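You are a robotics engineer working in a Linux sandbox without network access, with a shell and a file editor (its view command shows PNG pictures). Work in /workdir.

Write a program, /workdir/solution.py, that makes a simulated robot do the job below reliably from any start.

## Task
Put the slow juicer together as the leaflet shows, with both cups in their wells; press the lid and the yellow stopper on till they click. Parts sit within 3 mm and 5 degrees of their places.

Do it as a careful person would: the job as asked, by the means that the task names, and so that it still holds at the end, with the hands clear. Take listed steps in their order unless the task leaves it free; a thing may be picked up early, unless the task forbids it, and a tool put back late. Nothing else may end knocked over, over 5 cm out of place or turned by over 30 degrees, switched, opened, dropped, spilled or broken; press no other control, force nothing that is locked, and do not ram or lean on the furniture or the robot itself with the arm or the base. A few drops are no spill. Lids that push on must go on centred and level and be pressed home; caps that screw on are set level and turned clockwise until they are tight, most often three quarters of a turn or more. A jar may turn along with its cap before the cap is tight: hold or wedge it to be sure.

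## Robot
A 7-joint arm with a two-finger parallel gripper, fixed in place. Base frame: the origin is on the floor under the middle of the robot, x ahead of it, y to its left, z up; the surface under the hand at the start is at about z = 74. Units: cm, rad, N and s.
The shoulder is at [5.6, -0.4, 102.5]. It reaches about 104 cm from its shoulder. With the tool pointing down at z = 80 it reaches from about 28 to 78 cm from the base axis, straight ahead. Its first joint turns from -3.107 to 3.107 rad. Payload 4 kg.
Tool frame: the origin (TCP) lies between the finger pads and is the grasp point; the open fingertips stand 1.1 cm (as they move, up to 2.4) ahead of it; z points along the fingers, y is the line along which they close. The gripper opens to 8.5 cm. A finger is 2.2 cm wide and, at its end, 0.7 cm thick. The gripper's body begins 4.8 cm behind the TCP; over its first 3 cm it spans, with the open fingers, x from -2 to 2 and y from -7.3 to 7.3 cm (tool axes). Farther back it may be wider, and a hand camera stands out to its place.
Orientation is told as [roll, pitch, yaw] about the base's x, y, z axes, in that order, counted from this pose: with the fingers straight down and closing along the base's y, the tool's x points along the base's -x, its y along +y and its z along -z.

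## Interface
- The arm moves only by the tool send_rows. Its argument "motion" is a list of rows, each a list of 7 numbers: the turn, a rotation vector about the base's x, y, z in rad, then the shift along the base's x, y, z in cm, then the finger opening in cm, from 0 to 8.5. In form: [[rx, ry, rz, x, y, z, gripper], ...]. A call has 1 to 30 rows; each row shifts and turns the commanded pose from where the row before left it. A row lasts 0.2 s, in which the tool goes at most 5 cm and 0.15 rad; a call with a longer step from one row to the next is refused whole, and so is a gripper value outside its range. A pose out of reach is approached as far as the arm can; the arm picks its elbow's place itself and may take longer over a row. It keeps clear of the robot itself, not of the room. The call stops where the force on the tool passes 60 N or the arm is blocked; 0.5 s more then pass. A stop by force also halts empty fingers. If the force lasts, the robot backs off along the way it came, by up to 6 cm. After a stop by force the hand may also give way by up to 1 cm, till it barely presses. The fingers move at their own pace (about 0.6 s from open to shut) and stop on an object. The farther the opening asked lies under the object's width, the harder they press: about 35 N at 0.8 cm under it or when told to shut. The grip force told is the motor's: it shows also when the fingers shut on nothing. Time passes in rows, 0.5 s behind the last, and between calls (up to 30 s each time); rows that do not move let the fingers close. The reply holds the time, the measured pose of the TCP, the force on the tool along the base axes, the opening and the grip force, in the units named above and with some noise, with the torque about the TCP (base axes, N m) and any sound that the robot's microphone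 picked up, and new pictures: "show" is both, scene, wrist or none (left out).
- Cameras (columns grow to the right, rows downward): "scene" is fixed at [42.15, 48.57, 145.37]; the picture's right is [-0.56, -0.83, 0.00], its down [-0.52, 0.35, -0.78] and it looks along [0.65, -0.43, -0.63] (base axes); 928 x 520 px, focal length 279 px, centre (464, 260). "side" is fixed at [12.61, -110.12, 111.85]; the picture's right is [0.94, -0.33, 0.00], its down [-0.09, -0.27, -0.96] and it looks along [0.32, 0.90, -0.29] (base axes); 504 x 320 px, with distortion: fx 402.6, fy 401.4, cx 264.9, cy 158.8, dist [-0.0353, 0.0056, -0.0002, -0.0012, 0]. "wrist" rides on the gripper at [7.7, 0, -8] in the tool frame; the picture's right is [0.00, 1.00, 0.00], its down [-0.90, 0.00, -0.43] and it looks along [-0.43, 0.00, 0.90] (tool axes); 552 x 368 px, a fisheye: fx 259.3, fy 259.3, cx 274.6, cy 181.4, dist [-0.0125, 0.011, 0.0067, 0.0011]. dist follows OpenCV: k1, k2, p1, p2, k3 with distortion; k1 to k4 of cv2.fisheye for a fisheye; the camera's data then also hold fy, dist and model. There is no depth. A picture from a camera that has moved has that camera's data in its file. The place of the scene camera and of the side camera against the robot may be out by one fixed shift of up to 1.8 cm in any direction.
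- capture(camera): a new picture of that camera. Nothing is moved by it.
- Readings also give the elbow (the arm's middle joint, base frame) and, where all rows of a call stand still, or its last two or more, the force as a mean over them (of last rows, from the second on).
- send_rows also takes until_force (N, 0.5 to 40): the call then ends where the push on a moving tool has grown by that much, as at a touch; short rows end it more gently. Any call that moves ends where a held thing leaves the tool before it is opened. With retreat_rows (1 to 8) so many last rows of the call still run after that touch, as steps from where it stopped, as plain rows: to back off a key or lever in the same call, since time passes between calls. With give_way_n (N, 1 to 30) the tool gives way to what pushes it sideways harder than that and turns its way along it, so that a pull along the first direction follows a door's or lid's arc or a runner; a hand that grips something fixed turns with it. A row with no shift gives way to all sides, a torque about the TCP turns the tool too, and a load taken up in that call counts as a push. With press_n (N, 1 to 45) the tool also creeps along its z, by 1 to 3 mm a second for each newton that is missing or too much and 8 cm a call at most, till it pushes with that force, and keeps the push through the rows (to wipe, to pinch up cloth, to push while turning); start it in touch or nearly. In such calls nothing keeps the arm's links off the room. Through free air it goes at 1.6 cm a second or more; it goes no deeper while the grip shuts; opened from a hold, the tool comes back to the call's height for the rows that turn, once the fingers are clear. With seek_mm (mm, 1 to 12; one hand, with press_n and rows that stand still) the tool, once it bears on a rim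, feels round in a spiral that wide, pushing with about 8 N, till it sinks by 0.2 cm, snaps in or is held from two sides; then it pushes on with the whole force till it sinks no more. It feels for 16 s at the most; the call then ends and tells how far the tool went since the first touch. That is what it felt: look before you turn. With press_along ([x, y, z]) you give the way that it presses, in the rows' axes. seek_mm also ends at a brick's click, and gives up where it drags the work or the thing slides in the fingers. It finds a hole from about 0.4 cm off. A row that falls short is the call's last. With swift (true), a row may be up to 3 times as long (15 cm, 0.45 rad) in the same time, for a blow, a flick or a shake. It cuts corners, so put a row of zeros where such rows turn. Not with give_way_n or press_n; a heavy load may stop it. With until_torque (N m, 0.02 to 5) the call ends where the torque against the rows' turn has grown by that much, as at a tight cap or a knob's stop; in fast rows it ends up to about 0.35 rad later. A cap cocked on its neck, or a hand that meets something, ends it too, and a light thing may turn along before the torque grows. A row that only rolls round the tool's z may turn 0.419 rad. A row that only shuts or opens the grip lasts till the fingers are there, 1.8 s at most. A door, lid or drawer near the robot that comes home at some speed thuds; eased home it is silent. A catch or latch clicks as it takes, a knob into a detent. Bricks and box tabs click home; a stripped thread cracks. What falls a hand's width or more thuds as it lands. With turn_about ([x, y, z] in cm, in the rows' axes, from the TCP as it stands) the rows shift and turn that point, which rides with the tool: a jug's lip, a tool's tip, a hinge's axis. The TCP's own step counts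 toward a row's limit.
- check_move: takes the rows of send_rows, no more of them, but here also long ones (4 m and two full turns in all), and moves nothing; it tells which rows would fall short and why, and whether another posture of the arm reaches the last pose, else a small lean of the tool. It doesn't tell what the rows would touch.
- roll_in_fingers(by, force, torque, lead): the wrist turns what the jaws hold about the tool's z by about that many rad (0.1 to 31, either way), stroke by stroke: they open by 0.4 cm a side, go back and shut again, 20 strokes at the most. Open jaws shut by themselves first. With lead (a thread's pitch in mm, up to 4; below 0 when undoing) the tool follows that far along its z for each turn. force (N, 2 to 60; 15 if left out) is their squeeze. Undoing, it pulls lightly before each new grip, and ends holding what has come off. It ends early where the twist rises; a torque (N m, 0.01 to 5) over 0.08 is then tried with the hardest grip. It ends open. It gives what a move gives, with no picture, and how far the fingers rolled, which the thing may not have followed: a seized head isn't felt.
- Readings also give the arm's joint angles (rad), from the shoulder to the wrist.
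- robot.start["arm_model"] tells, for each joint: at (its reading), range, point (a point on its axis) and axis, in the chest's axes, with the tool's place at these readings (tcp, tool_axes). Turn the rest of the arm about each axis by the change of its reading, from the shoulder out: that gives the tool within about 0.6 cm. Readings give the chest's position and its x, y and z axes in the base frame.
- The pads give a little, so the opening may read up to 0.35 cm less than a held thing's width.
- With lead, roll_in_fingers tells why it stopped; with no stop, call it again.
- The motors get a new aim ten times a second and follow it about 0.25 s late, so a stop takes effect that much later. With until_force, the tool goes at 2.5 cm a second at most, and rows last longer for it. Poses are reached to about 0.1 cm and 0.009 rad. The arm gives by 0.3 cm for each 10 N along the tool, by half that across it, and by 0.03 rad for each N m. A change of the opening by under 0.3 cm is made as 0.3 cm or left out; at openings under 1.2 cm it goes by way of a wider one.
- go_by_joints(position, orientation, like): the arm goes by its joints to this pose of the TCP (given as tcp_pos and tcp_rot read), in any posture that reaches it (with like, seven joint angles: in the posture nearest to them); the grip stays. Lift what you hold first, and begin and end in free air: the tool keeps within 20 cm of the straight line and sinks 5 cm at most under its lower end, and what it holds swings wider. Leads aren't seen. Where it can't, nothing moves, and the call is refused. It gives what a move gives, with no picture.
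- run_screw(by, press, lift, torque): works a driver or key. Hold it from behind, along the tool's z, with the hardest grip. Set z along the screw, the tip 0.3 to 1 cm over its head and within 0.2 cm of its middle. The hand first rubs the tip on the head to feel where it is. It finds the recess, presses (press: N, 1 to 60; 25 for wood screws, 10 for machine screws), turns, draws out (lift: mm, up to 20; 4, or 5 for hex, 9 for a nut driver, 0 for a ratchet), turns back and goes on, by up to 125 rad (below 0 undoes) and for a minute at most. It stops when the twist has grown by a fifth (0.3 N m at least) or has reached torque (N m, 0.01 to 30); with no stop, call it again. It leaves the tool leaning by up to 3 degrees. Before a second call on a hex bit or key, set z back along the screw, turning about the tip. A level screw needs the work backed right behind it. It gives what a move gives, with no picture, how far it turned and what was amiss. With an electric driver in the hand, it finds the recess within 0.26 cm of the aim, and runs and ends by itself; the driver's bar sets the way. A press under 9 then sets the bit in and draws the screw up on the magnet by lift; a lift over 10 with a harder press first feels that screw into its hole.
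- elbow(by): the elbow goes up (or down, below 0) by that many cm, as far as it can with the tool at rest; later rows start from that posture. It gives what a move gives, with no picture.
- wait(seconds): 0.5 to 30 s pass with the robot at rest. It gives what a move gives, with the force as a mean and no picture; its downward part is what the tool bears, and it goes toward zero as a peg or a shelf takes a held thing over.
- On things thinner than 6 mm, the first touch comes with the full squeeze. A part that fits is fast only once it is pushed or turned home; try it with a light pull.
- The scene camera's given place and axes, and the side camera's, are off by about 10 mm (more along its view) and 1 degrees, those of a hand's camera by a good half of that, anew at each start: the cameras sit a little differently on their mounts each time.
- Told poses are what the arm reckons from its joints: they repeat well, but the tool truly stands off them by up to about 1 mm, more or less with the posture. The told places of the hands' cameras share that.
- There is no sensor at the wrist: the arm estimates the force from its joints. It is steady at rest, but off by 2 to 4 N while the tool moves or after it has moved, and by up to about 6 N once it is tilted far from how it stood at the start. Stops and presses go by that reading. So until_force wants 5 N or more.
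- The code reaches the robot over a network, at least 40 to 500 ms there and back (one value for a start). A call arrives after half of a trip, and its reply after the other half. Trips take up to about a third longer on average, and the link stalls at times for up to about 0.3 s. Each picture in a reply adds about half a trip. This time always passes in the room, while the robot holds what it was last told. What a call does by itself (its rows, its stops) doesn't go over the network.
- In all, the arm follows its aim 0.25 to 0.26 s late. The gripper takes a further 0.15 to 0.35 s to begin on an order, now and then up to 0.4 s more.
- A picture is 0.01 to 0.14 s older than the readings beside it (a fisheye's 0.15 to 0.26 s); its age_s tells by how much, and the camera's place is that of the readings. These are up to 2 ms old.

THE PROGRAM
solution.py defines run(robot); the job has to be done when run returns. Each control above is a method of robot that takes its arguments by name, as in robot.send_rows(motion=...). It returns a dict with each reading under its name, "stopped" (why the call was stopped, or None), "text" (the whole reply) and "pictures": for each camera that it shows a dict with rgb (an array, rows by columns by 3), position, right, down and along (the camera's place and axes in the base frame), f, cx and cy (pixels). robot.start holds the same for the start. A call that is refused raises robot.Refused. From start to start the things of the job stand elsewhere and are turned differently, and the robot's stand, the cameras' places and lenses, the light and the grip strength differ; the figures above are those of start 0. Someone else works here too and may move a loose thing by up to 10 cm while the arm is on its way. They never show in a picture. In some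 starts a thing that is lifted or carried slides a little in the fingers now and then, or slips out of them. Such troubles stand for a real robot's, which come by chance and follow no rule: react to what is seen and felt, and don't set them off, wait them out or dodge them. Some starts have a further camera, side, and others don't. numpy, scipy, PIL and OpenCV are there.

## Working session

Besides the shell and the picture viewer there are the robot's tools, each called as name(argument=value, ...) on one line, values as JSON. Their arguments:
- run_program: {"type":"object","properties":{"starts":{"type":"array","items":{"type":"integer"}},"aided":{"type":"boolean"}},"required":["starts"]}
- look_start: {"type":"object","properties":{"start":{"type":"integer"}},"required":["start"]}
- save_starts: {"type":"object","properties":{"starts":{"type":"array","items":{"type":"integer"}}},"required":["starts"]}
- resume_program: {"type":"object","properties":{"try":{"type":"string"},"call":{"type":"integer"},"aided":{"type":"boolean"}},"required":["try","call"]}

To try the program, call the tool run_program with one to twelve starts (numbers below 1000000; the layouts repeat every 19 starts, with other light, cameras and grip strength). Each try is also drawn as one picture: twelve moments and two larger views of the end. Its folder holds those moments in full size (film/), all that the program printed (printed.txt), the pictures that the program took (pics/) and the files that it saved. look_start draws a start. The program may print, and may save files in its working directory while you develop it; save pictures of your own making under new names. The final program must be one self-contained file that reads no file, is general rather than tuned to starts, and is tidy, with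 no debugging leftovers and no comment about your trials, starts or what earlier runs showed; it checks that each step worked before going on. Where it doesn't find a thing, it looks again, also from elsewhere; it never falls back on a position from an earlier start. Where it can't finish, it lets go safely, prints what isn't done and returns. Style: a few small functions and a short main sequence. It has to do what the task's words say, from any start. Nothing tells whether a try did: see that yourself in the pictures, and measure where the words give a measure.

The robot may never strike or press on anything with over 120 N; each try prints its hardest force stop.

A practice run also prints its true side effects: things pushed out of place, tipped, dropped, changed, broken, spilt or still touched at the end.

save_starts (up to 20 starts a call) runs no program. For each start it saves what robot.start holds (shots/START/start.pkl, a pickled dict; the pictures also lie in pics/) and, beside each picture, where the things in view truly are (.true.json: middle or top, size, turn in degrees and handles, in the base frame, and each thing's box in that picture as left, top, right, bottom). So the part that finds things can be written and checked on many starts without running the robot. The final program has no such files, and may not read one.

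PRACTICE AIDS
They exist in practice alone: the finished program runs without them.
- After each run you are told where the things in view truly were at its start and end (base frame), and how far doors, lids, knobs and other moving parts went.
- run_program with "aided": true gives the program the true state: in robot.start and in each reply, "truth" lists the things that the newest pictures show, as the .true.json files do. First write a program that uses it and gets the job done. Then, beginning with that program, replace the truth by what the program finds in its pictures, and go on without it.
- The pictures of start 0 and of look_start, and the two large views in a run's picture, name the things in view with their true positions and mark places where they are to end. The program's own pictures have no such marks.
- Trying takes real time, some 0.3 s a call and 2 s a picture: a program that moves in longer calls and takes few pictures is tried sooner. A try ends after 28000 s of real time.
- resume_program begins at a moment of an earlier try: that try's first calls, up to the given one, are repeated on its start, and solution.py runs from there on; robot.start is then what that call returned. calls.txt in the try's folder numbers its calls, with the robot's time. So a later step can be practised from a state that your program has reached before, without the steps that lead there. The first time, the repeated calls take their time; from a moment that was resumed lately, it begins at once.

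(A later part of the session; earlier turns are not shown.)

```bash
cd /workdir; cat src/c_view.py
```

```text
def finger_lead(opening):
    """How far the fingertips stand ahead of the TCP."""
    return np.sqrt(5.715 ** 2 - (opening / 2 - 0.55) ** 2) - 3.27


def finger_boxes(opening):
    """Corner points of the parts of both fingers in the tool frame."""
    y, z = opening / 2, finger_lead(opening)
    boxes = [corners(box) for box in ((-1.1, 1.1, y, y + 0.75, z - 1.2, z),
                                      (-1.1, 1.1, y, y + 1.4, z - 3.8, z - 1.2),
                                      (-1.4, 1.4, y - 0.2, y + 2.4, z - 7, z - 3.8),
                                      (-1.4, 1.4, y, 5.3 + y / 2, -7, z - 5.2))]
    return boxes + [box * (1, -1, 1) for box in boxes]


# ---------------------------------------------------------------- seeing

class View:
    """A picture of the wrist camera. mount corrects the camera's told place."""

    def __init__(self, picture, tool, opening, mount, held):
        self.picture, self.tool, self.mount = picture, tool, mount
        self.load = {name: tool @ place for name, place in held.items()}
        self.told = np.eye(4)
        self.told[:3] = np.transpose([picture[k] for k in ('right', 'down', 'along', 'position')])
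        self.rgb = cv2.GaussianBlur(np.sqrt(picture['rgb'].astype(np.float32) / 255 + 0.02), (0, 0), 0.8)
        gx, gy = (cv2.Sobel(self.rgb, -1, 1 - k, k) / 8 for k in (0, 1))
        self.slopes = gx, gy
        self.brightness = np.median(self.rgb[:220, 80:-80], (0, 1)).mean()
        xx, yy, xy = (cv2.GaussianBlur((a * b).sum(2), (0, 0), 0.7) for a, b in ((gx, gx), (gy, gy), (gx, gy)))
        self.grain = np.percentile((xx + yy)[:220, 80:-80], 30)
        self.direction = (xx - yy + 2j * xy) / (xx + yy + 1e-4 + 6 * self.grain)
        free = np.zeros(xx.shape, np.uint8)
        cv2.circle(free, (int(picture['cx']), int(picture['cy'])), 280, 1, -1)
        for box in finger_boxes(opening):
            pixels = self.project(carry(inv(self.camera()) @ tool, box))
            cv2.fillConvexPoly(free, cv2.convexHull(np.int32(np.c_[pixels.real, pixels.imag])), 0)
        self.free = cv2.erode(free, np.ones((7, 7), np.uint8), borderValue=0) > 0
        self.direction *= self.free

    def camera(self):
        return self.told @ self.mount

    def project(self, points):
        """Pixels, as column + i row, of points in the camera's frame."""
        across = points[..., 0] + 1j * points[..., 1]
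        radius = abs(across) + 1e-9
        angle = np.arctan2(radius, points[..., 2])
        bent = angle * np.polyval([*self.picture['dist'][::-1], 1], angle ** 2)
        return self.picture['cx'] + 1j * self.picture['cy'] + across * (self.picture['f'] * bent / radius)

    def pixels(self, pose, points):
        return self.project(carry(inv(self.camera()) @ pose, points))

    def normals(self, pose, edges):
        step = self.pixels(pose, edges[:, :3] + 0.01 * edges[:, 3:]) - self.pixels(pose, edges[:, :3])
        return 1j * step / (abs(step) + 1e-12)

    @staticmethod
    def at(image, pixels):
        return image[np.clip(pixels.imag + 0.5, 0, image.shape[0] - 1).astype(int),
                     np.clip(pixels.real + 0.5, 0, image.shape[1] - 1).astype(int)]

    def sees(self, pose, points, things):
        """Which points are in the picture and hidden by neither the fingers nor things."""
        seen = self.at(self.free, self.pixels(pose, points))
        start = carry(pose, points[seen])
        ray = self.camera()[:3, 3] - start
        length = norm(ray, axis=1, keepdims=True)
        steps = np.arange(0.3, 22, 0.2)
        path = start[:, None] + (ray / length)[:, None] * np.minimum(steps, length)[..., None]
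        clear = np.ones(len(start), bool)
        for name, other in {**self.load, **things}.items():
            if len(start) and norm(path[:, ::10] - other[:3, 3], axis=-1).min() < 16:
                clear &= (PARTS[name].shape.distance(carry(inv(other), path)) > np.where(steps < 2, -0.04, 0)).all(1)
        seen[seen] = clear
        return seen

    def edges(self, group, pose, things):
        """The visible edges of a group of parts (name: place in the group), in the group's frame."""
        edges = []
        for name, place in group.items():
            own = PARTS[name].shape.edges((inv(pose @ place) @ self.camera())[:3, 3])
            edges.append(np.c_[carry(place, own[:, :3]), own[:, 3:] @ place[:3, :3].T])
        edges = np.vstack(edges)
        return edges[self.sees(pose, edges[:, :3], {**things, **{name: pose @ place for name, place in group.items()}})]

    def nearest_edges(self, pixels, normals, reach):
        """Distance along each normal to the picture's best edge, and that edge's weight."""
        offsets = np.arange(-reach, reach + 0.1, 0.25)
        where = pixels[:, None] + offsets * normals[:, None]
        gx, gy = (cv2.remap(g, np.float32(where.real), np.float32(where.imag), cv2.INTER_LINEAR) for g in self.slopes)
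        slope = norm(gx * normals.real[:, None, None] + gy * normals.imag[:, None, None], axis=-1)
        slope = cv2.GaussianBlur(slope, (9, 1), 1.6, borderType=cv2.BORDER_REPLICATE)
        peak = (slope[:, 1:-1] > slope[:, :-2]) & (slope[:, 1:-1] >= slope[:, 2:])
        best = (slope[:, 1:-1] * peak / (1 + (offsets[1:-1] / 2) ** 2)).argmax(1) + 1
        before, top, after = (slope[np.arange(len(best)), best + k] for k in (-1, 0, 1))
        offset = offsets[best] + np.clip(0.125 * (before - after) / (before - 2 * top + after - 1e-9), -0.2, 0.2)
        return offset, peak.any(1) * top ** 2 / (top ** 2 + 2e-4 + 12 * self.grain)


def agreement(views, edges, pose, poses):
    """How well the pictures show these edges (-1 to 1) for each of the poses near pose."""
    total = 0
    for view, seen in zip(views, edges):
        found = view.at(view.direction, view.pixels(poses, seen[:, :3]))
        total = total + (found * view.normals(pose, seen).conj() ** 2).real.sum(-1)
    return total / (sum(map(len, edges)) + 8)


def alone(name):
    return {name: np.eye(4)}


def match(views, group, pose, things):
    return agreement(views, [view.edges(group, pose, things) for view in views], pose, pose)


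def fitness(views, group, pose, things):
    """The share of the visible edges that the pictures show just where they should be."""
    hits = []
    for view in views:
        edges = view.edges(group, pose, things)
        if len(edges):
            pixels, normals = view.pixels(pose, edges[:, :3]), view.normals(pose, edges)
            offset, weight = view.nearest_edges(pixels, normals, 2.5)
            along = (view.at(view.direction, pixels + offset * normals) * normals.conj() ** 2).real
            hits += list(weight * np.maximum(along, 0) * np.exp(-offset ** 2))
    return sum(hits) / (len(hits) + 8)


def moved(pose, pivot, change):
    return pivot @ frame(change[..., :3], change[..., 3:]) @ inv(pivot) @ pose


def search(views, group, pose, things, spread, pivot=None):
    """The best pose near pose; spread tells how far it may be off along and about the pivot's axes."""
    pivot = pose if pivot is None else pivot
    edges = [view.edges(group, pose, things) for view in views]
    trials = np.zeros((1, 6))
    for scale, count in ((1, 700), (0.3, 25), (0.1, 15)):
        trials = np.vstack([trials, np.repeat(trials, count, 0) + scale * RANDOM.normal(size=(count * len(trials), 6))])
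        trials *= np.greater(spread, 0)
        worth = agreement(views, edges, pose, moved(pose, pivot, trials * spread)) - 0.005 * (trials ** 2).sum(1)
        trials = trials[np.argsort(-worth)[:15]]
    return moved(pose, pivot, trials[0] * spread)


def refine(views, group, pose, things, spread, pivot=None, mount_spread=(0,) * 6, reaches=(2.5, 2, 1.5, 1.5)):
    """Fits the pose, and if asked the camera's mount, to the edges in the pictures."""
    pivot = pose if pivot is None else pivot
    spread, mount = np.r_[spread, mount_spread], views[0].mount
    free, first_mount = np.flatnonzero(spread), mount.copy()
    edges = [view.edges(group, pose, things) for view in views]
    sights = [(view, seen, view.normals(pose, seen)) for view, seen in zip(views, edges) if len(seen)]

    def apply(values):
        change = np.zeros(12)
        change[free] = values * spread[free]
        mount[:] = first_mount @ frame(change[6:9], change[9:])
        return moved(pose, pivot, change[:6])

    def along_normals(values):
        now = apply(values)
        return np.concatenate([(view.pixels(now, seen[:, :3]) / normals).real for view, seen, normals in sights])

    values = np.zeros(len(free))
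    for reach in reaches if sights else ():
        now, base = apply(values), along_normals(values)
        offset, weight = np.hstack([view.nearest_edges(view.pixels(now, seen[:, :3]), normals, reach)
                                    for view, seen, normals in sights])
        slope = np.transpose([(along_normals(values + step) - base) / 0.01 for step in 0.01 * np.eye(len(free))])
        step = np.zeros(len(free))
        for _ in range(4):
            weighted = slope.T * weight / (1 + ((offset - slope @ step) / (0.3 * reach)) ** 2)
            step = np.linalg.solve(weighted @ slope + np.eye(len(free)), weighted @ offset - values)
        values = values + step
    return apply(values)


def fit(views, group, pose, things, spread, pivot=None):
    pose = refine(views, group, search(views, group, pose, things, spread, pivot), things, spread, pivot)
    return pose, fitness(views, group, pose, things)


def colour_error(views, name, pose, things):
    """How far the colour of what stands at pose lies outside that of the part."""
    part = PARTS[name]
    rgb = np.vstack([view.at(view.rgb, view.pixels(pose, part.shape.skin[view.sees(pose, part.shape.skin, {**things, name: pose})]))
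                     / view.brightness for view in views])
    if not len(rgb):
        return 0
    light = rgb.mean(1, keepdims=True)
    colour = np.median(np.c_[-np.diff(rgb) / light, light], 0)
    return abs(colour - np.clip(colour, part.colour[::2], part.colour[1::2])) @ (3, 3, 1.5)


def rim_places(views, name, level, centre, radius):
    """Places on the table around centre where the pictures show a ring like the part's rim, best first."""
    step = np.mean([view.camera()[2, 3] - level for view in views]) / 100
    offsets = np.arange(-radius, radius, step)
    grid = np.dstack([*np.meshgrid(centre[0] + offsets, centre[1] + offsets), np.full((len(offsets),) * 2, level)])
    away = norm((grid - SHOULDER)[..., :2], axis=-1)
    within = (away > 22) & (away < 98)
    ring = np.float32(grid[within][:, None] + circle(*PARTS[name].rim, 14)[:, :3])
    total, count = 0, 8
    for view in views:
        pixels = view.pixels(np.eye(4), ring)
        course = np.roll(pixels, 1, 1) - np.roll(pixels, -1, 1)
        total = total - (view.at(view.direction, pixels) * course.conj() / course).real.sum(1)
        count = count + view.at(view.free, pixels).sum(1)
    score = np.zeros(within.shape)
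    score[within] = total / count
    peaks = (score == maximum_filter(score, 5)) & (score > 0.15)
    return grid[peaks][np.argsort(-score[peaks])]


def best_turn(views, name, pose, things):
    """Turns a part that is not round about its axis to suit the pictures."""
    turns = PARTS[name].turns
    if not turns:
        return pose
    options = pose @ spin(np.arange(0, 2 * np.pi / turns, 0.06))
    return max(options, key=lambda option: agreement(views, [PARTS[name].shape.fixed_edges] * len(views), option, option))


def locate(views, name, pose, things, spread):
    """Fits a part near pose; gives its pose and how sure that is."""
    tilt = 0.08 * (pose[2, 2] < 0.9999)
    pose, sure = fit(views, alone(name), pose, things, (spread, spread, 0.15, tilt, tilt, 0.08 * bool(PARTS[name].turns)))
    return pose, sure - colour_error(views, name, pose, things)


def overlap(name, pose, things):
    return any(PARTS[other].shape.radius + PARTS[name].shape.radius - 1 > norm((pose - at)[:2, 3])
               for other, at in things.items() if other != name)


def standing_poses(views, name, centre=(45, 0), radius=70):
    """Poses around centre in which the pictures suggest that the part stands on the table."""
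    return list(frame(rim_places(views, name, TABLE + TRAY / 2, centre, radius)[:40]))


def leaning_poses(name, standing):
    """Poses like the best standing ones in which the part leans, as on the edge of a tray."""
    rim = frame((0, 0, PARTS[name].rim[1]))
    leans = frame((0, 0, 0.5), np.vstack([circle(tilt, 0, 8)[:, :3] for tilt in (0.13, 0.26)]))
    return [pose @ rim @ lean @ inv(rim) for pose in standing[:6] for lean in leans]


def lying_poses(views, name, centre):
    """Poses around centre in which the pictures suggest that the part lies on its side."""
    offsets = np.linspace(-18, 18, 81)
    places = frame([(centre[0] + x, centre[1] + y, TABLE + TRAY / 2) for x in offsets for y in offsets])
    best = []
    for lie in spin(np.arange(0, 2 * np.pi, 0.2)) @ PARTS[name].shape.lying():
        poses = places @ lie
        middle = poses[len(poses) // 2]
        worth = agreement(views, [view.edges(alone(name), middle, {})[::2] for view in views], middle, poses)
        best += list(poses[np.argsort(-worth)[:5]])
    return best


def find(views, guesses, things, doubted=()):
    """Finds parts, each from a list of guessed poses, apart from each other and from the known things.

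    Poses count for less if they are not upright, or if a closer look has not borne them out (doubted).
    """
    def doubt(name, pose):
        return 0.04 * (pose[2, 2] < 0.9999) + 0.15 * sum(name == other and norm((pose - at)[:2, 3]) < 2 for other, at in doubted)

    def misfit(name, pose):
        return doubt(name, pose) + colour_error(views, name, pose, {}) - match(views, alone(name), pose, {})

    options = []
    for name, poses in guesses:
        poses = sorted((pose for pose in poses if not overlap(name, pose, things)), key=lambda pose: misfit(name, pose))
        options += [(name, *locate(views, name, best_turn(views, name, pose, things), things, 0.3)) for pose in poses[:3]]
    found = {}
    for name, pose, sure in sorted(options, key=lambda option: doubt(*option[:2]) - option[2]):
        if sure - doubt(name, pose) > SURE and name not in found and not overlap(name, pose, found):
            found[name] = pose
    return found


def motor_in(view, near):
    """The motor as one picture shows it, before the camera is calibrated, and how sure that is."""
    return fit([view], alone('motor'), near, {}, (1, 1, 1, 0, 0, 0.03))


def find_motor(views):
    """Looks for the motor in each picture by itself; gives the sighting that the others bear out best."""
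    sightings = [pose for view in views for pose in find([view], [('motor', standing_poses([view], 'motor'))], {}).values()]
    if not sightings:
        raise Trouble('the motor was not found')
    return max(sightings, key=lambda pose: sum(motor_in(view, pose)[1] for view in views))


def calibrate(views, motor):
    """Corrects the camera's mount, so that all pictures agree on the motor; gives the motor's pose."""
    mount, points = views[0].mount, PARTS['motor'].shape.fixed_edges[::4, :3]
    good = [view for view in views if view.at(view.free, view.pixels(motor, points)).mean() > 0.7]
    seen = [view.pixels(motor_in(view, motor)[0], points) for view in good]

    def misses(values):
        mount[:] = frame(values[:3], values[3:6])
        pose = motor @ frame(values[6:9], (0, 0, values[9]))
        miss = np.concatenate([view.pixels(pose, points) - pixels for view, pixels in zip(good, seen)])
        return np.r_[miss.real, miss.imag, values[:6] * (1, 1, 1, 50, 50, 50)]

    values = least_squares(misses, np.zeros(10), loss='cauchy', x_scale='jac').x
    mount[:] = frame(values[:3], values[3:6])
    motor = motor @ frame(values[6:9], (0, 0, values[9]))
    for _ in range(2):
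        motor = refine(views, alone('motor'), motor, {}, (0.5, 0.5, 0.3, 0, 0, 0.02), mount_spread=[0.5] * 3 + [0.01] * 3)
    return max(motor @ spin((0, np.pi)), key=lambda pose: match(views, alone('motor'), pose, {}))


def in_hand(view, name, held, width):
    """Where a part now sits in the fingers. It may have slid, or turned about the line along which they close."""
    part, turn = PARTS[name], frame(turn=rotvec(held))
    squeeze = min(width / part.width, 1) if part.soft else 1
    group = {name: turn.T @ np.diag([1.17 - 0.17 * squeeze, squeeze, 1, 1]) @ turn}
    pads, pose = backed(view.tool, 0.7 - finger_lead(width)), view.tool @ held
    slid = [(raised(pose, -drop), (0.1, 0.08, 0.15, 0.015, 0.02, 0.015)) for drop in np.arange(0, 1.6, 0.25)]
    turned = [(moved(pose, pads, np.r_[0, 0, 0, 0, angle, 0]), (0.6, 0.2, 0.6, 0.05, 0.1, 0.06))
              for angle in (0, *np.arange(-1.2, 1.3, 0.15))]

    def worth(option):
        change = inv(pads) @ option[0] @ inv(pose) @ pads
        across, (roll, pitch, yaw) = norm(change[:2, 3]), rotvec(change)
        return (option[1] - min(0.3 * across, 0.05) - min(0.6 * norm((roll, pitch, yaw)), 0.04)
                - 0.03 * norm(change[:3, 3]) - 0.08 * abs(pitch))

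    options = [fit([view], group, start, {}, spread, pads) for start, spread in slid + turned]
    return inv(view.tool) @ max(options, key=worth)[0]


def find_juicer(views, built, motor):
    """The motor's pose, and how sure that is, when it has been moved with the parts built into it."""
    top = next(name for name in ('lid', 'bowl', 'motor') if name in built)
    options = []
    for place in rim_places(views, top, TABLE + PARTS[top].seat[1], motor[:2, 3], 14)[:4]:
        pose = best_turn(views, 'motor', frame((*place[:2], TABLE)), {})
        pose = pose @ spin(np.pi * (pose[:3, 0] @ motor[:3, 0] < 0))
        options.append(fit(views, built, pose, {}, (0.4, 0.4, 0.1, 0, 0, 0.06)))
    return max(options, key=lambda option: option[1], default=(None, 0))
```

```bash
cd /workdir; cat src/d_arm.py src/z_dev.py; cat dev/core.py
```

```text
# ---------------------------------------------------------------- moving

def hand(opening):
    """Points all over the fingers, the gripper's body, the cameras and the wrist, in the tool frame."""
    boxes = finger_boxes(opening) + [corners(box) for box in (
        (-2, 2, -4.3, 4.3, -8, -4.8), (-3.8, 3.8, -4.3, 4.3, -15, -8), (3, 9.7, -2.2, 2.2, -11, -6),
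        (3, 7.5, -4.5, 4.5, -19, -13), (-4.6, 4.6, -4.6, 4.6, -25, -15), (-5, 5, -5, 5, -36, -25))]
    shares = np.array(list(itertools.product(np.linspace(0, 1, 4), repeat=3)))
    return np.vstack([box[0] + shares * (box[-1] - box[0]) for box in boxes])


def azimuth(pose):
    return np.arctan2(pose[..., 1, 3] - SHOULDER[1], pose[..., 0, 3] - SHOULDER[0])


def posture(tool):
    """With the elbow up: the wrist's distance from the shoulder, its bend and its twist, and the upper arm's lean."""
    reach = backed(tool, 31)[..., :3, 3] - SHOULDER
    length = norm(reach, axis=-1, keepdims=True)
    up = (0, 0, 1) - reach * reach[..., 2:] / length ** 2
    cos = np.clip((length ** 2 + FOREARM ** 2 - UPPER_ARM ** 2) / (2 * length * FOREARM), -1, 1)
    forearm = cos * reach / length - np.sqrt(1 - cos ** 2) * up / norm(up, axis=-1, keepdims=True)
    x, y, z = np.einsum('...i,...ij->j...', forearm, tool[..., :3, :3])
    lean = ((reach - FOREARM * forearm) * reach)[..., :2].sum(-1) / norm(reach[..., :2], axis=-1) / UPPER_ARM
    return length[..., 0], np.arccos(z), np.arctan2(y, x), lean


def eased(tools):
    """Leans the hand outward about the TCP wherever the arm could not reach otherwise."""
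    for _ in range(40):
        length, bend, *_ = posture(tools)
        lean = 0.02 * ((length > 72) | (bend > 1.93))
        pivot = frame(tools[..., :3, 3]) @ spin(azimuth(tools))
        tools = pivot @ frame(turn=np.multiply.outer(lean, (0, -1, 0))) @ inv(pivot) @ tools
    return tools


def arc(start, goal):
    """Poses from start to goal that swing about the base and never wind up the wrist."""
    ends = []
    for tool in (start, goal):
        twist = posture(tool)[2]
        swivel = twist + wrap(np.arctan2(-tool[0, 1], tool[1, 1]) - azimuth(tool) - np.pi - twist)
        tilt = rotvec(spin(-swivel - azimuth(tool) - np.pi) @ tool @ DOWN)
        ends.append([azimuth(tool), norm((tool[:3, 3] - SHOULDER)[:2]), tool[2, 3], swivel, *tilt])
    angle, radius, height, swivel, *tilt = np.abs(np.subtract(*ends))
    count = 2 + int(max(norm((ends[0][1] * angle, radius)) / 3, (angle + swivel + norm(tilt)) / 0.13))
    return np.array([frame((*SHOULDER[:2], height), (0, 0, angle)) @ frame((radius, 0, 0), (0, 0, np.pi + swivel))
                     @ frame(turn=tilt) @ DOWN for angle, radius, height, swivel, *tilt in np.linspace(*ends, count)])


def viewpoint(point, distance, swivel, tilt):
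    """A tool pose from which the camera looks at point."""
    at = frame(point)
    return eased(at @ spin(azimuth(at) + np.pi + swivel) @ frame(turn=(0, tilt, 0)) @ DOWN
                 @ frame((0.225 * distance - 7.7, 0, 8 - 0.974 * distance)))


class Arm:
    """The robot, with what it holds and the things that it has to keep clear of."""

    def __init__(self, robot, things):
        self.robot, self.things = robot, things
        self.mount, self.opening, self.held, self.clicked = np.eye(4), 8.5, {}, False
        self.read(robot.start)

    def read(self, reply):
        self.reply, self.width = reply, reply['gripper_width']
        self.pose = frame(reply['tcp_pos'], Rotation.from_euler('xyz', reply['tcp_rot']).as_rotvec()) @ DOWN
        self.clicked |= 'snap' in reply['text']

    def call(self, control, **arguments):
        try:
            self.read(getattr(self.robot, control)(**arguments))
        except self.robot.Refused as refusal:
            raise Trouble(f'the robot refused a move: {refusal}') from refusal

    def swing_to(self, tool):
        """Goes to a pose high in the air by the joints, which brings the arm into its usual posture."""
        self.call('go_by_joints', position=tool[:3, 3].tolist(), like=[float(azimuth(tool)), 0.3, 0, 1.5, 0, 1.1, 0],
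                  orientation=Rotation.from_matrix((tool @ DOWN)[:3, :3]).as_euler('xyz').tolist())

    def go(self, *poses, step=4.0, **options):
        """Moves through the poses; tells whether it got to the end."""
        rows = []
        for before, pose in zip([self.pose, *poses], poses):
            change = np.r_[rotvec(pose @ inv(before)), (pose - before)[:3, 3]]
            count = 1 + int(max(norm(change[:3]) / 0.145, norm(change[3:]) / step))
            rows += count * [[*map(float, change / count), float(self.opening)]]
        for first in range(0, len(rows), 30):
            self.call('send_rows', motion=rows[first:first + 30], **options)
            if self.reply['stopped'] or 'out of reach' in self.reply['text']:
                return False
        return True

    def settle(self, goal):
        """Goes to a pose in free air, and takes out what the arm misses it by."""
        for _ in range(3):
            self.go(goal, step=1.5)
            if norm((self.pose - goal)[:3, 3]) < 0.07:
                break

    def grip(self, opening):
        self.opening = opening
        self.go(self.pose)

    def stir(self, centre):
        """Circles in towards centre, which nudges a loose ring round the load until the two are concentric."""
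        self.go(centre, step=0.5, until_force=8)
        if abs(self.pose[2, 3] - centre[2, 3]) < 0.3:
            spiral = np.linspace(0.65, 0.3, 29) * np.exp(0.63j * np.arange(29))
            self.go(*frame(np.c_[spiral.real, spiral.imag, np.zeros(29)]) @ centre)
            self.settle(centre)

    def lower(self, goal, slack):
        """Lowers the load to goal, feeling round for the hole if it bears early; gives the height that is left."""
        for _ in range(2):
            self.go(raised(goal, -0.4), step=0.3, until_force=6)
            if self.pose[2, 3] - goal[2, 3] < slack:
                break
        else:
            self.call('send_rows', motion=[[0] * 6 + [self.opening]] * 3, press_n=8, seek_mm=4, press_along=[0, 0, -1])
        return self.pose[2, 3] - goal[2, 3]

    def press(self):
        """Presses down, a little harder each time, until there is a click."""
        for _ in range(14):
            if self.clicked or self.reply['contact_force'][2] > 40:
                break
            self.go(raised(self.pose, -0.25))

    def shortfall(self, tools):
        """By how much the hand and its load would have to rise to pass over everything."""
        points = carry(tools, np.vstack([hand(self.opening)] + [carry(place, PARTS[name].shape.hull)
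                                                                for name, place in self.held.items()]))
        roof = OVER_PARTS
        for name, pose in self.things.items():
            shape = PARTS[name].shape
            beside = norm(points[..., :2] - pose[:2, 3], axis=-1) - shape.radius - 4
            roof = np.maximum(roof, shape.top(pose) + 1.7 - 1.5 * np.maximum(beside, 0))
        return np.maximum((roof - points[..., 2]).max(-1), 0)

    def above(self, tool):
        return raised(tool, self.shortfall(tool))

    def standoff(self, tool):
        """The nearest pose straight back from tool at which the hand is over everything."""
        options = backed(tool, np.arange(4, 30))
        return options[self.shortfall(options).argmin()]

    def travel(self, goal):
        """Rises, swings over everything and comes down at goal."""
        path = arc(self.pose, goal)
        height = path[:, 2, 3] + self.shortfall(path)
        height = np.minimum(np.maximum.accumulate(height), np.maximum.accumulate(height[::-1])[::-1])
        path = eased(raised(path, height - path[:, 2, 3]))
        if not self.go(*path, path[-1], eased(goal)):
            reason = self.reply['stopped']
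            if not reason:
                self.swing_to(eased(raised(self.pose, 10)))
            raise Trouble(f'the arm was stopped on its way: {reason or "out of reach"}')
        _, lean, swivel, *_ = self.reply['joint angles']
        if lean > 0.2 and abs(swivel) > 0.6:
            self.call('elbow', by=30)

    def look(self):
        return View(self.robot.capture(camera='wrist')['pictures']['wrist'], self.pose, self.width, self.mount, self.held)

    def look_from(self, tools):
        views = []
        for tool in tools:
            self.travel(self.above(tool))
            views.append(self.look())
        return views

    def look_at(self, tool):
        """Two views of what lies between the fingers at the pose tool."""
        near = self.standoff(tool)
        side = 7 * np.sign(near[2, 1] + 0.01 * (SHOULDER - near[:3, 3]) @ near[:3, 1])
        return self.look_from([near @ frame((0, side, -2)), near])


# ---------------------------------------------------------------- choosing a grasp

SPINS = 48
PITCHES = 0, 0.15, -0.15, 0.3, -0.3, 0.45, 0.6
STEEP_PITCHES = -0.5, -0.65, -0.8, 0.8, 0.95, 1.1  # to stand up a part that has fallen over


def grasps(name, pitches):
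    """Tool poses in the part's frame: a row for each way to hold it, a column for each turn about its axis."""
    part = PARTS[name]
    radius, height, lean = part.grip
    ways = [frame((0, side * radius, height + 1.1 * abs(np.sin(pitch))), (-side * lean, 0, 0))
            @ backed(frame(turn=(0, pitch, 0)) @ DOWN, finger_lead(part.width))
            for side in ((1, -1) if radius else (1,)) for pitch in pitches]
    return spin(np.arange(SPINS) * 2 * np.pi / SPINS) @ np.array(ways)[:, None]


def cost(tools, opening, things):
    """How awkward tool poses are for the arm, and how near they bring the hand to the table or to things."""
    total = 3 * (1 + tools[..., 2, 2])
    for pose in (tools, raised(tools, 3)):
        length, bend, twist, lean = posture(pose)
        shares = np.array([(length - 49.5) / 22.5, (bend - 1.08) / 0.85, twist / 2.6])
        total = total + 0.03 * twist ** 2 + (shares ** 24).sum(0) + 2 * np.maximum(0.1 - lean, 0)
    points = hand(opening)
    margin = np.float32(np.minimum(0.6 + 0.2 * (finger_lead(opening) - points[:, 2]), 2.5))
    for back in (0, 3, 8):
        cloud = np.float32(carry(backed(tools, back), points))
        total = total + 5 * np.maximum(0.5 - ((cloud[..., 2] - TABLE - TRAY) / margin).min(-1), 0) ** 2
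        for name, pose in things.items():
            shape = PARTS[name].shape
            near = np.nonzero((abs(cloud[..., 0] - pose[0, 3]) < shape.size + 2.5) & (abs(cloud[..., 1] - pose[1, 3]) < shape.size + 2.5)
                              & (cloud[..., 2] < shape.top(pose) + 2.5))
            room = np.ones(total.shape)
            np.minimum.at(room.reshape(-1), np.ravel_multi_index(near[:-1], total.shape),
                          shape.distance(carry(inv(pose), cloud[near])) / margin[near[-1]])
            total = total + 5 * (1 - room) ** 2
    return total


def choose_grasp(name, things, failed=()):
    """The grasp that suits both taking the part and putting it in its seat, and is unlike those that failed."""
    part, options = PARTS[name], grasps(name, PITCHES if things[name][2, 2] > 0.7 else STEEP_PITCHES)
    others = {other: pose for other, pose in things.items() if other != name}
    tools = things[name] @ options
    taking = cost(tools, part.opening, others)
    for tool in failed:
        taking += 3 * np.exp(-(((tools - tool) * (1, 1, 1, 0.3)) ** 2).sum((-1, -2)))
    putting = cost(raised(things['motor'] @ seat(name) @ options, 0.5), part.opening, others)
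    putting = np.min([np.roll(putting, k, 1) for k in range(0, SPINS, SPINS // (part.turns or SPINS))], 0)
    return tools[np.unravel_index((taking + putting).argmin(), taking.shape)]


def choose_turn(name, held, things):
    """The turn about its axis in which the part, as it is held, is best put in."""
    count = PARTS[name].turns or SPINS
    turns = spin(np.arange(count) * 2 * np.pi / count)
    tools = things['motor'] @ seat(name) @ turns @ inv(held)
    return turns[cost(raised(tools, 0.5), PARTS[name].opening, things).argmin()]


# ---- development logging
import pickle, time, traceback
LOG, TRUTH = [], {}
_N = {'juicer motor':'motor','juice cup':'juice cup','pulp cup':'pulp cup','juicer bowl':'bowl','seal ring':'seal','wiper frame':'wiper','strainer':'strainer','auger':'auger','hopper':'hopper','pusher':'pusher','juicer lid':'lid','spout stopper':'stopper'}
def say(*a):
    t = ' '.join(np.array2string(np.asarray(x), precision=2, suppress_small=True, max_line_width=300) if isinstance(x, np.ndarray) or isinstance(x, list) and not any(isinstance(y, str) for y in x) else '%.2f' % x if isinstance(x, float) else str(x) for x in a)
    LOG.append(dict(say=t)); open('log.txt', 'a').write(t + '\n')
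class Spy:
    def __init__(s, robot): s.robot, s.n, s.t, s.job = robot, 0, 0, None
    def __getattr__(s, k):
        f = getattr(s.robot, k)
        if k in ('start', 'Refused'): return f
        def call(**kw):
            o = f(**kw); s.n += 1; s.t = o.get('t', s.t); a = s.job.arm
            e = dict(n=s.n, call=k, kw=kw, o={x: y for x, y in o.items() if x != 'pictures'})
            if k == 'capture':
                p = dict(o['pictures'][kw['camera']]); p['rgb'] = cv2.imencode('.png', p['rgb'])[1]
                e.update(pic=p, T=a.pose, w=a.width, mount=a.mount.copy(), things=dict(s.job.things), built=dict(s.job.built), held=dict(a.held))
                for t in o.get('truth') or ():
                    if t['name'] in _N: TRUTH[_N[t['name']]] = (s.n, t)
            else:
                extra = [l[:90] for l in o['text'].split('\n') if not l.startswith(('t:', 'tcp', 'contact', 'wrist_t', 'gripper', 'joint', 'elbow', 'chest', 'mean force'))]
                if extra or len(kw) > 1: say('   #%d %.0fs' % (s.n, s.t), k, {x: y for x, y in kw.items() if x != 'motion'} if k == 'send_rows' else '', o['tcp_pos'], 'F', o['contact_force'], 'w', o['gripper_width'], *extra)
            LOG.append(e)
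            if k == 'send_rows' and o['stopped'] and len(kw) == 1:
                s.robot.wait(seconds=2); s.capture(camera='wrist'); s.capture(camera='scene'); say('   TRUTH', *[(n, TRUTH[n][1]) .__repr__() for n in a.held if n in TRUTH])
            return o
        return call
def off(name, pose):
    if name not in TRUTH: return ''
    n, t = TRUTH[name]; c = carry(pose, np.array([[.2 * (name == 'bowl'), 0, PARTS[name].shape.height / 2]]))[0]
    return 'err %s tilt %.0f/%s%s' % (np.round(c - t['centre'], 2), np.degrees(np.arccos(min(1, pose[2, 2]))), t['tilt'], '' if n == SPY.n else ' (old)')
def hook(owner, key, after):
    f = getattr(owner, key) if not isinstance(owner, dict) else owner[key]
    def g(*a, **k):
        r = f(*a, **k); after(r, *a, **k); return r
    setattr(owner, key, g) if not isinstance(owner, dict) else owner.update({key: g})
_fit = fit
def fit(views, group, *a):
    r = _fit(views, group, *a)
    if 'motor' in group and SPY.job.things.keys() - {'motor'}: say('      motor fit', r[1], len(views[-1].edges(group, r[0], a[1])))
    elif a[2][:3] == (0.15, 0.15, 0.15) if isinstance(a[2], tuple) else 0: say('      sure', *group, r[1])
    elif isinstance(a[2], tuple) and a[2][:3] == (0.2, 0.2, 0.1): say('      centre', (a[0] - r[0])[:3, 3], r[1], SPY.job.arm.pose[:3, 3], SPY.job.arm.reply['contact_force'])
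    return r

def print(*a): say('PRINT', *a)
def brief(T): return np.r_[T[:3, 3], rotvec(T)]
hook(Job, 'get_bearings', lambda r, j: say('bearings', brief(j.arm.mount), 'missing', [n for n in PARTS if n not in j.things] or '', off('motor', j.things['motor'])))
hook(Job, 'sight', lambda r, j, n: say('== #%d sight' % SPY.n, n, off(n, j.things[n]), 'posture', np.array(posture(r))))
hook(Job, 'pick', lambda r, j, n, l: say('picked w', j.arm.width))
hook(globals(), 'find', lambda r, v, names, *a, **k: say('find', [n for n, _ in names[:3]], '->', len(r), *[off(n, p) for n, p in list(r.items())[:1]]))
hook(globals(), 'in_hand', lambda r, v, n, h, w: say('  #%d in hand w' % SPY.n, w, brief(r @ inv(h)), off(n, v.tool @ r)))
hook(Job, 'take_aim', lambda r, j, n, p: say('      motor', off('motor', j.things['motor']), 'goal', r[:3, 3]))
hook(Job, 'measure', lambda r, j, n, p: say('  #%d seat' % SPY.n, r[0], np.array([r[1], 0, 0]), off(n, j.things[n]), 'true', off(n, frame(TRUTH['motor'][1]['centre'][:2] + [74]) @ spin(rotvec(j.things['motor'])[2]) @ seat(n)) if 'motor' in TRUTH else ''))
def peek(r, a, *k):
    if TRUTH and a.held: SPY.capture(camera='wrist'); say('      lowered, left', r, *[off(n, a.pose @ p) for n, p in a.held.items()])
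hook(Arm, 'lower', peek)
hook(Job, 'track_guide', lambda r, j, n, v: say('      motor fit guide', brief(j.built[PARTS[n].onto]), off(PARTS[n].onto, j.things[PARTS[n].onto])))
_run, _init = run, Job.__init__
def init(j, robot): SPY.job = j; _init(j, robot)
Job.__init__ = init
def run(robot):
    global SPY
    SPY = Spy(robot); t0 = time.time()
    try: _run(SPY)
    except Exception: say(traceback.format_exc()); __import__('builtins').print('CRASH')
    say('end calls', SPY.n, 't', SPY.t, 'real', time.time() - t0, 'cpu', time.process_time())
    pickle.dump(LOG, open('log.pkl', 'wb'))
import glob,sys
sys.path.insert(0,'/workdir/dev')
exec(''.join(open(f).read() for f in sorted(glob.glob('/workdir/src/[a-x]_*.py'))))
from data import *; from vis import montage,label
def P(t): return frame(t[:3],(0,0,t[3]))
def mk(S,mount): return [View(s['pic'],s['T'] if 'T' in s else np.vstack([np.c_[s['R'],s['p']],[0,0,0,1]]),s.get('w',8.5),mount,{}) for s in S]
def overlay(v,items,things,k=3,crop=None,size=None,mask=False):
    im=cv2.resize(np.uint8(np.clip(v.picture['rgb']/255.,0,1)**.6*255),None,fx=k,fy=k,interpolation=cv2.INTER_CUBIC); allp=[]
    if mask: im[cv2.resize(v.free.astype(np.uint8),None,fx=k,fy=k,interpolation=0)==0,2]=160
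    for n,T in items.items():
        e=v.edges(alone(n),T,things); u=v.pixels(T,e[:,:3]); allp+=list(u)
        for q in u: cv2.circle(im,(int((q.real+.5)*k*4-2),int((q.imag+.5)*k*4-2)),4,(0,255,255),-1,cv2.LINE_AA,2)
    if crop:
        if not allp: return np.zeros((size,size,3),np.uint8)
        u=np.array(allp); c=np.array([u.real.min()+u.real.max(),u.imag.min()+u.imag.max()])/2; h=max(np.ptp(u.real),np.ptp(u.imag))/2*crop+6
        im=cv2.resize(cv2.getRectSubPix(im,(int(2*h*k),)*2,tuple(c*k)),(size,size),interpolation=cv2.INTER_AREA)
    return im
def mount4():
    c=np.load('/workdir/dev/cal4.npy'); return frame(c[3:6],-c[:3])
def runlog(d):
    L=pickle.load(open(glob.glob('/workdir/runs/'+d+'/log.pkl')[0],'rb')); return {e['n']:e for e in L if 'n' in e}
def view(e):
    p=dict(e['pic']); p['rgb']=cv2.imdecode(p['rgb'],1); return View(p,e['T'],e['w'],e['mount'].copy(),e['held'])
def true_things(e): return {NAMES[t['name']]:t for t in e['o'].get('truth') or () if t['name'] in NAMES}
np.set_printoptions(precision=2,suppress=True,linewidth=200)
import json
CAM=np.eye(4); CAM[:3]=np.transpose([[0,1,0],[-np.cos(.4451),0,-np.sin(.4451)],[-np.sin(.4451),0,np.cos(.4451)],[7.7,0,-8]])
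def picviews(d,mount=None,w=8.5):
    mount=np.eye(4) if mount is None else mount; V={}
    for f in sorted(glob.glob('/workdir/runs/%s/pics/*_wrist.json'%d)):
        n=int(f.split('/')[-1][:3]); V[n]=f
    def get(n,w=w):
        p=json.load(open(V[n])); p['rgb']=cv2.imread(V[n][:-4]+'png')[...,::-1].copy()
        T=np.eye(4); T[:3]=np.transpose([p[k] for k in ('right','down','along','position')])
        return View(p,T@inv(CAM),w,mount,{})
    return list(V),get
```

```bash
cd /workdir; cat src/e_job.py
```

```text
# ---------------------------------------------------------------- the job

SURVEYS = (0, 52), (0.26, 47), (-0.26, 55)
CLOSE_UPS = (30, 0, 0.15), (27, 1.7, 0), (21, 0.8, 0.4), (27, -0.8, -0.15), (27, -1.7, 0.55)
LEEWAYS = 1, 1, 1.2, 1.4, 1.6, 1.6, 1.6


def lookout(angle, radius=52):
    """A tool pose high over the table."""
    camera = frame((SHOULDER[0], 0, 0), (0, 0, angle)) @ frame((radius, 0, 122), (0, 0, np.pi))
    return camera @ frame(turn=(0, 0.32, 0)) @ DOWN @ frame((-7.7, 0, 8))


class Job:
    def __init__(self, robot):
        self.things = {}              # where each part is thought to be
        self.built = alone('motor')   # the parts that are in, with their places in the motor's frame
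        self.homes = {}               # where each part was first taken from
        self.dropped = {}             # where parts have slipped out of the fingers
        self.doubted = []             # sightings that a closer look did not bear out
        self.failed = []              # grasps that the hand did not get to
        self.surveys = itertools.cycle(SURVEYS)
        self.arm = Arm(robot, self.things)

    def loose(self):
        return [name for name in PARTS if name not in self.built]

    def others(self, *names):
        return {name: pose for name, pose in self.things.items() if name not in names}

    def put_motor(self, pose):
        self.things.update({name: pose @ place for name, place in self.built.items()})

    def survey(self):
        """Views of the whole table, each time from other places."""
        offset, radius = next(self.surveys)
        return self.arm.look_from([lookout(angle + offset, radius) for angle in np.linspace(-0.87, 1.22, 5)])

    def look_for(self, names, views, *area):
        """Finds the named parts on the table; those that were dropped may lean or lie on their sides."""
        guesses = []
        for name in names:
            standing = standing_poses(views, name, *area)
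            guesses.append((name, standing))
            if name in self.dropped:
                guesses += [(name, leaning_poses(name, standing)), (name, lying_poses(views, name, self.dropped[name]))]
        self.things.update(find(views, guesses, self.things, self.doubted))

    def get_bearings(self):
        """Finds the motor, calibrates the camera on it and then finds the other parts."""
        arm = self.arm
        arm.swing_to(lookout(-0.87))
        views = self.survey()
        motor = find_motor(views)
        self.put_motor(motor)
        close = arm.look_from([viewpoint(motor[:3, 3] + (0, 0, 6), *way) for way in CLOSE_UPS])
        motor = calibrate(views + close, motor)
        if any(fitness([view], self.built, motor, {}) < SURE for view in close):
            arm.mount[:] = np.eye(4)
            arm.travel(lookout(0))
            raise Trouble('the motor is not where it was')
        self.put_motor(motor)
        self.look_for(self.loose(), views)

    def update(self, views, centre):
        """Fits the loose parts near centre anew, and looks around for those that have been moved."""
        for name, pose in self.others(*self.built).items():
            rest = self.others(name)
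            if norm((pose - centre)[:2, 3]) < 20 and len(views[-1].edges(alone(name), pose, rest)) > 0.3 * len(PARTS[name].shape.fixed_edges):
                fitted, sure = locate(views, name, best_turn(views, name, pose, rest), rest, 0.4)
                self.things[name] = fitted
                if sure < SURE:
                    self.doubted.append((name, self.things.pop(name)))
                    self.look_for([name], views, pose[:2, 3], 13)

    def sight(self, name):
        """Looks at a part from close by, until it stands where it was thought to; gives the grasp for it."""
        for _ in range(4):
            if name not in self.things:
                self.look_for([other for other in self.loose() if other not in self.things], self.survey())
            if name not in self.things:
                break
            thought = self.things[name]
            self.update(self.arm.look_at(eased(choose_grasp(name, self.things, self.failed))), thought)
            if name in self.things and norm((self.things[name] - thought)[:3, 3]) < 1.5:
                return choose_grasp(name, self.things, self.failed)
        raise Trouble(f'the {name} was not found')

    def pick(self, name, leeway):
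        arm = self.arm
        arm.opening = PARTS[name].opening
        grasp = self.sight(name)
        arm.travel(arm.standoff(grasp))
        arrived = any(arm.go(grasp, step=0.5, until_force=8) or norm((arm.pose - grasp)[:3, 3]) < 0.3 for _ in range(2))
        sure = fit([arm.look()], alone(name), self.things[name], self.others(name), (0.15, 0.15, 0.15, 0, 0, 0.02))[1]
        if not arrived or sure < 0.15 / leeway:
            self.failed.append(grasp)
            arm.go(backed(arm.pose, 3), step=1.5)
            raise Trouble(f'the {name} is not between the fingers')
        arm.grip(0)
        self.homes.setdefault(name, self.things[name])
        arm.held = {name: inv(arm.pose) @ self.things.pop(name)}
        self.check_hold(name)
        arm.go(eased(raised(arm.pose, 3)), step=1.5)
        self.check_hold(name)

    def check_hold(self, name):
        """If the fingers have lost the part, opens them and expects it below."""
        arm, part = self.arm, PARTS[name]
        if not (0.65 if part.soft else 1) * part.width - 0.3 < arm.width < part.width + 0.5:
            lost, place = arm.pose @ arm.held.pop(name), self.things['motor'] @ seat(name)
            self.things[name] = place if norm((lost - place)[:2, 3]) < 1 else lost
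            self.dropped[name] = lost[:2, 3]
            arm.grip(min(max(part.opening, arm.width + 1), 8.5))
            raise Trouble(f'the {name} is not in the fingers')

    def track_guide(self, name, views):
        """Fits the part that guides the named one by itself, as it has some play in the juicer."""
        guide = PARTS[name].onto
        if guide != 'motor':
            self.things[guide] = refine(views, alone(guide), self.things[guide], self.others(guide), (0.1, 0.1, 0, 0, 0, 0.01))
            self.built[guide] = inv(self.things['motor']) @ self.things[guide]

    def track_juicer(self, views):
        """Fits the juicer's pose anew; looks around for it if it is no longer there."""
        motor = self.things['motor']
        firm = {name: place for name, place in self.built.items() if name not in FLOATING}
        pose, sure = fit(views, firm, motor, self.others(*firm), (0.15, 0.15, 0.05, 0, 0, 0.01))
        if sure < SURE:
            views = self.arm.look_from([viewpoint(motor[:3, 3] + (0, 0, 8), 34, swivel, 0.1) for swivel in (-0.8, 0.8)])
            pose, sure = find_juicer(views, self.built, motor)
        if sure < SURE:
            raise Trouble('the juicer was not found')
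        self.put_motor(pose)

    def place_for(self, name, turn):
        """Where the part belongs: between its drawn place and that on the part which guides it."""
        guide, drawn = PARTS[name].onto, self.things['motor'] @ seat(name)
        guided = self.things[guide] @ inv(seat(guide)) @ seat(name)
        return frame(0.75 * (guided - drawn)[:3, 3]) @ drawn @ turn

    def take_aim(self, name, turn):
        """Sees how the part sits in the fingers and where the juicer stands; gives the tool pose that seats it."""
        arm = self.arm
        self.check_hold(name)
        view = arm.look()
        arm.held[name] = in_hand(view, name, arm.held[name], arm.width)
        view.load[name] = view.tool @ arm.held[name]
        self.track_juicer([view])
        self.track_guide(name, [view])
        return self.place_for(name, turn) @ inv(arm.held[name])

    def line_up(self, name):
        """Brings the part just over its seat; gives its turn about its axis and the tool pose that seats it."""
        arm, part = self.arm, PARTS[name]
        for _ in range(4):
            turn = choose_turn(name, arm.held[name], self.things)
            arm.travel(arm.above(self.place_for(name, turn) @ inv(arm.held[name])))
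            goal = self.take_aim(name, turn)
            if norm((goal - arm.pose)[:2, 3]) < 1.5 and norm(rotvec(goal @ inv(arm.pose))) < 0.2:
                arm.go(eased(raised(goal, arm.pose[2, 3] - goal[2, 3])), raised(goal, part.hover), step=2)
                goal = self.take_aim(name, turn)
                if norm((goal - arm.pose)[:2, 3]) < 0.7:
                    arm.settle(raised(goal, part.hover))
                    return turn, goal
        raise Trouble(f'the {name} could not be lined up')

    def centre(self, name, turn):
        """Slides a part that rests in the bowl, and is still held, to the middle."""
        arm = self.arm
        for _ in range(3):
            views = [arm.look()]
            self.track_guide(name, views)
            place = self.place_for(name, turn)
            pose, sure = fit(views, alone(name), place, self.things, (0.2, 0.2, 0.1, 0, 0, 0))
            shift = (place - pose)[:2, 3]
            if sure < SURE or not 0.06 < norm(shift) < 0.5:
                break
            arm.go(frame((*shift, 0)) @ arm.pose)

    def put(self, name):
        """Puts the held part into its seat and lets go of it; gives its turn about its axis."""
        arm, part = self.arm, PARTS[name]
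        turn, goal = self.line_up(name)
        arm.clicked = False
        if name == 'strainer':
            arm.stir(raised(goal, 1))
        if arm.lower(goal, 0.45 if part.clicks else 0.25) > 1.3:
            arm.go(raised(goal, part.hover), step=1)
            raise Trouble(f'the {name} did not go in')
        self.check_hold(name)
        if name == 'strainer':
            self.centre(name, turn)
        if part.clicks:
            arm.press()
        arm.grip(part.opening)
        self.things[name] = self.place_for(name, turn)
        arm.held = {}
        arm.go(backed(arm.pose, 3), step=1.5)
        return turn

    def press_on(self, name):
        """Presses on a part's top with the fingertips."""
        arm, part = self.arm, PARTS[name]
        arm.opening = part.width - 1.3
        top = frame(carry(self.things[name], np.array([[0, 0, part.shape.height]]))[0])
        tool = backed(top @ spin(azimuth(top) + np.pi) @ DOWN, finger_lead(arm.opening))
        arm.travel(arm.above(tool))
        arm.settle(raised(tool, 1.5))
        arm.go(tool, step=0.3, until_force=8)
        arm.press()
        arm.go(raised(tool, 2), step=1)

    def measure(self, name, turn):
        """Looks at a part that has been put in; gives how far its middle is off its place, and its tilt."""
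        views = self.arm.look_at(self.arm.pose @ frame((0, 0, 3)))
        self.track_juicer(views)
        self.track_guide(name, views)
        place, rest = self.place_for(name, turn), self.others(name)
        near, wide = (fit(views, alone(name), place, rest, np.multiply(scale, (0.2, 0.2, 0.3, 0.04, 0.04, 0.04)))
                      for scale in (1, 3))
        self.things[name], sure = wide if wide[1] > near[1] + 0.05 else near
        if sure < SURE:
            raise Trouble(f'the {name} is not in its seat')
        offset, middle = inv(place) @ self.things[name], np.array([[0, 0, PARTS[name].shape.height / 2]])
        return (carry(offset, middle) - middle)[0], norm(rotvec(offset)[:2])

    def install(self, name, leeway):
        """Takes a part, puts it in and checks that it sits level, centred and all the way down."""
        arm, part = self.arm, PARTS[name]
        if arm.held:
            self.check_hold(name)
        else:
            self.pick(name, leeway)
        turn = self.put(name)
        shift, tilt = self.measure(name, turn)
        if part.clicks:
            if not arm.clicked and norm(shift[:2]) < 0.4 and tilt < 0.2:
                self.press_on(name)
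            if not arm.clicked:
                raise Trouble(f'the {name} did not click')
        elif max(norm(shift[:2]), shift[2] - 0.03, 5 * tilt) > leeway * part.play:
            raise Trouble(f'the {name} does not sit right')
        self.built[name] = inv(self.things['motor']) @ self.place_for(name, turn) @ frame((*shift[:2], 0))
        self.put_motor(self.things['motor'])

    def inspect(self):
        """Looks round the finished juicer for every part that shows from outside."""
        centre = self.things['motor'][:3, 3] + (0, 0, 12)
        views = self.arm.look_from([viewpoint(centre, 36, swivel, -0.1) for swivel in (-1.5, 0, 1.5)])
        self.track_juicer(views)
        for name in ('pulp cup', 'juice cup', 'stopper', 'lid', 'hopper', 'pusher'):
            pose, rest = self.things[name], self.others(name)
            shown = sum(len(view.edges(alone(name), pose, rest)) for view in views) > 30
            if shown and fit(views, alone(name), pose, rest, (0.15, 0.15, 0.15, 0, 0, 0))[1] < SURE / 2:
                del self.built[name]

    def withdraw(self):
        """Sets down what the hand still holds where it was taken from, and goes clear of everything."""
        arm = self.arm
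        for name, held in arm.held.items():
            self.check_hold(name)
            tool = self.homes[name] @ inv(held)
            arm.travel(arm.above(tool))
            arm.go(raised(tool, -0.3), step=0.5, until_force=8)
            arm.grip(PARTS[name].opening)
            arm.held = {}
            arm.go(backed(arm.pose, 3), step=1.5)
        arm.travel(lookout(0.17))


def attempt(step, ways):
    """Does a step with each of these sets of arguments, until it works; tells whether it did."""
    for arguments in ways:
        try:
            step(*arguments)
            return True
        except Trouble as trouble:
            print(f'Trouble: {trouble}.')
    return False


def run(robot):
    job = Job(robot)
    if attempt(job.get_bearings, [()] * 4):
        if all(attempt(job.install, [(name, leeway) for leeway in LEEWAYS]) for name in job.loose()):
            attempt(job.inspect, [()] * 2)
    attempt(job.withdraw, [()] * 3)
    print(f'Not in place: {", ".join(job.loose())}.' if job.loose() else 'The juicer is put together.')
```

```bash
cd /workdir; ls runs | tail -20; cat dev/part.sh; dev/part.sh 021_start69 pusher | cut -c1-220 | head -90
```

```text
018_start68
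018_start70
018_start74
018_start77
019_start68
019_start69
019_start71
019_start75
020_start68
020_start70
020_start72
020_start73
020_start75
020_start76
021_start68
021_start69
021_start70
021_start72
021_start73
021_start77
#!/bin/sh
# part.sh run part
awk -v p="$2" '/^== /{on=index($0,"sight " p)>0} on' runs/$1/log.txt | sed "s/stopped in row/stop/; s/the force on the tool changed by as much as was asked.*//; s/send_rows//; s/{'press_n.*-1]}/SEEK/; s/the tool went since the first touch://; s/'until_force'/uf/; s/ posture.*//; s/it sank and.*//" | grep -v "motor fit" | cut -c1-170
== #369 sight pusher err [ 0.06 -0.17  0.1 ] tilt 0/0
   #371 851s  {uf: 8} [66.99  0.69 82.52] F [0.7 2.5 1.2] w 4.48
      sure pusher 0.52
picked w 2.56
   #375 859s  {} [ 60.26  27.58 105.88] F [ 0.   1.8 -0.9] w 0.00 heard: thud stop 14: the held thing left the tool; the commanded pose is now the measured on
   TRUTH ('pusher', {'name': 'pusher', 'centre': [67.1, 23.4, 76.1], 'size': [4.2, 4.2, 8.2], 'yaw': 19.0, 'tilt': 82, 'foot_top_z': [72.7, 79.4]})
PRINT Trouble: the arm was stopped on its way: stop 14: the held thing left the tool; the commanded pose is now the measured one.
PRINT Trouble: the pusher is not in the fingers.
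find ['pusher', 'pusher', 'pusher'] -> 1 err [-1.64 11.6  -0.37] tilt 86/82
== #386 sight pusher err [-1.64 11.6  -0.37] tilt 86/82
   #388 898s  {uf: 8} [61.67 44.17 92.76] F [-1.2 -0.4  2.1] w 4.48 stop 25: 
   #389 900s  {uf: 8} [61.74 44.17 92.64] F [-0.2  0.3 -0.2] w 4.44 stop 4: 
      sure pusher 0.00
PRINT Trouble: the pusher is not between the fingers.
== #395 sight pusher err [-1.64 11.6  -0.37] tilt 86/82
   #397 919s  {uf: 8} [61.76 44.17 92.7 ] F [ 0.8  1.8 -1.2] w 4.44 stop 25: 
   #398 921s  {uf: 8} [61.71 44.09 92.64] F [-0.3  1.3 -0.1] w 4.44 stop 3: 
      sure pusher 0.00
PRINT Trouble: the pusher is not between the fingers.
== #404 sight pusher err [-1.64 11.6  -0.37] tilt 86/82
   #406 940s  {uf: 8} [61.78 44.13 92.71] F [-0.5  1.3  1.4] w 4.44 stop 25: 
   #407 942s  {uf: 8} [61.8  44.07 92.6 ] F [-0.2  0.7  0.6] w 4.44 stop 3: 
      sure pusher 0.00
PRINT Trouble: the pusher is not between the fingers.
== #413 sight pusher err [-1.64 11.6  -0.37] tilt 86/82
   #415 962s  {uf: 8} [61.63 44.02 92.64] F [0.2 1.3 0.2] w 4.48 stop 26: 
   #416 963s  {uf: 8} [61.6  44.02 92.6 ] F [0.6 1.6 1.2] w 4.48 stop 3: 
      sure pusher 0.00
PRINT Trouble: the pusher is not between the fingers.
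== #422 sight pusher err [-1.64 11.6  -0.37] tilt 86/82
   #424 983s  {uf: 8} [61.6  44.1  92.72] F [ 0.6  0.5 -0.1] w 4.44 stop 26: 
   #425 984s  {uf: 8} [61.6  43.99 92.57] F [-0.3  0.   0.4] w 4.44 stop 4: 
      sure pusher 0.00
PRINT Trouble: the pusher is not between the fingers.
PRINT Not in place: pusher.
end calls 428 t 992.40 real 1048.67 cpu 224.57
```

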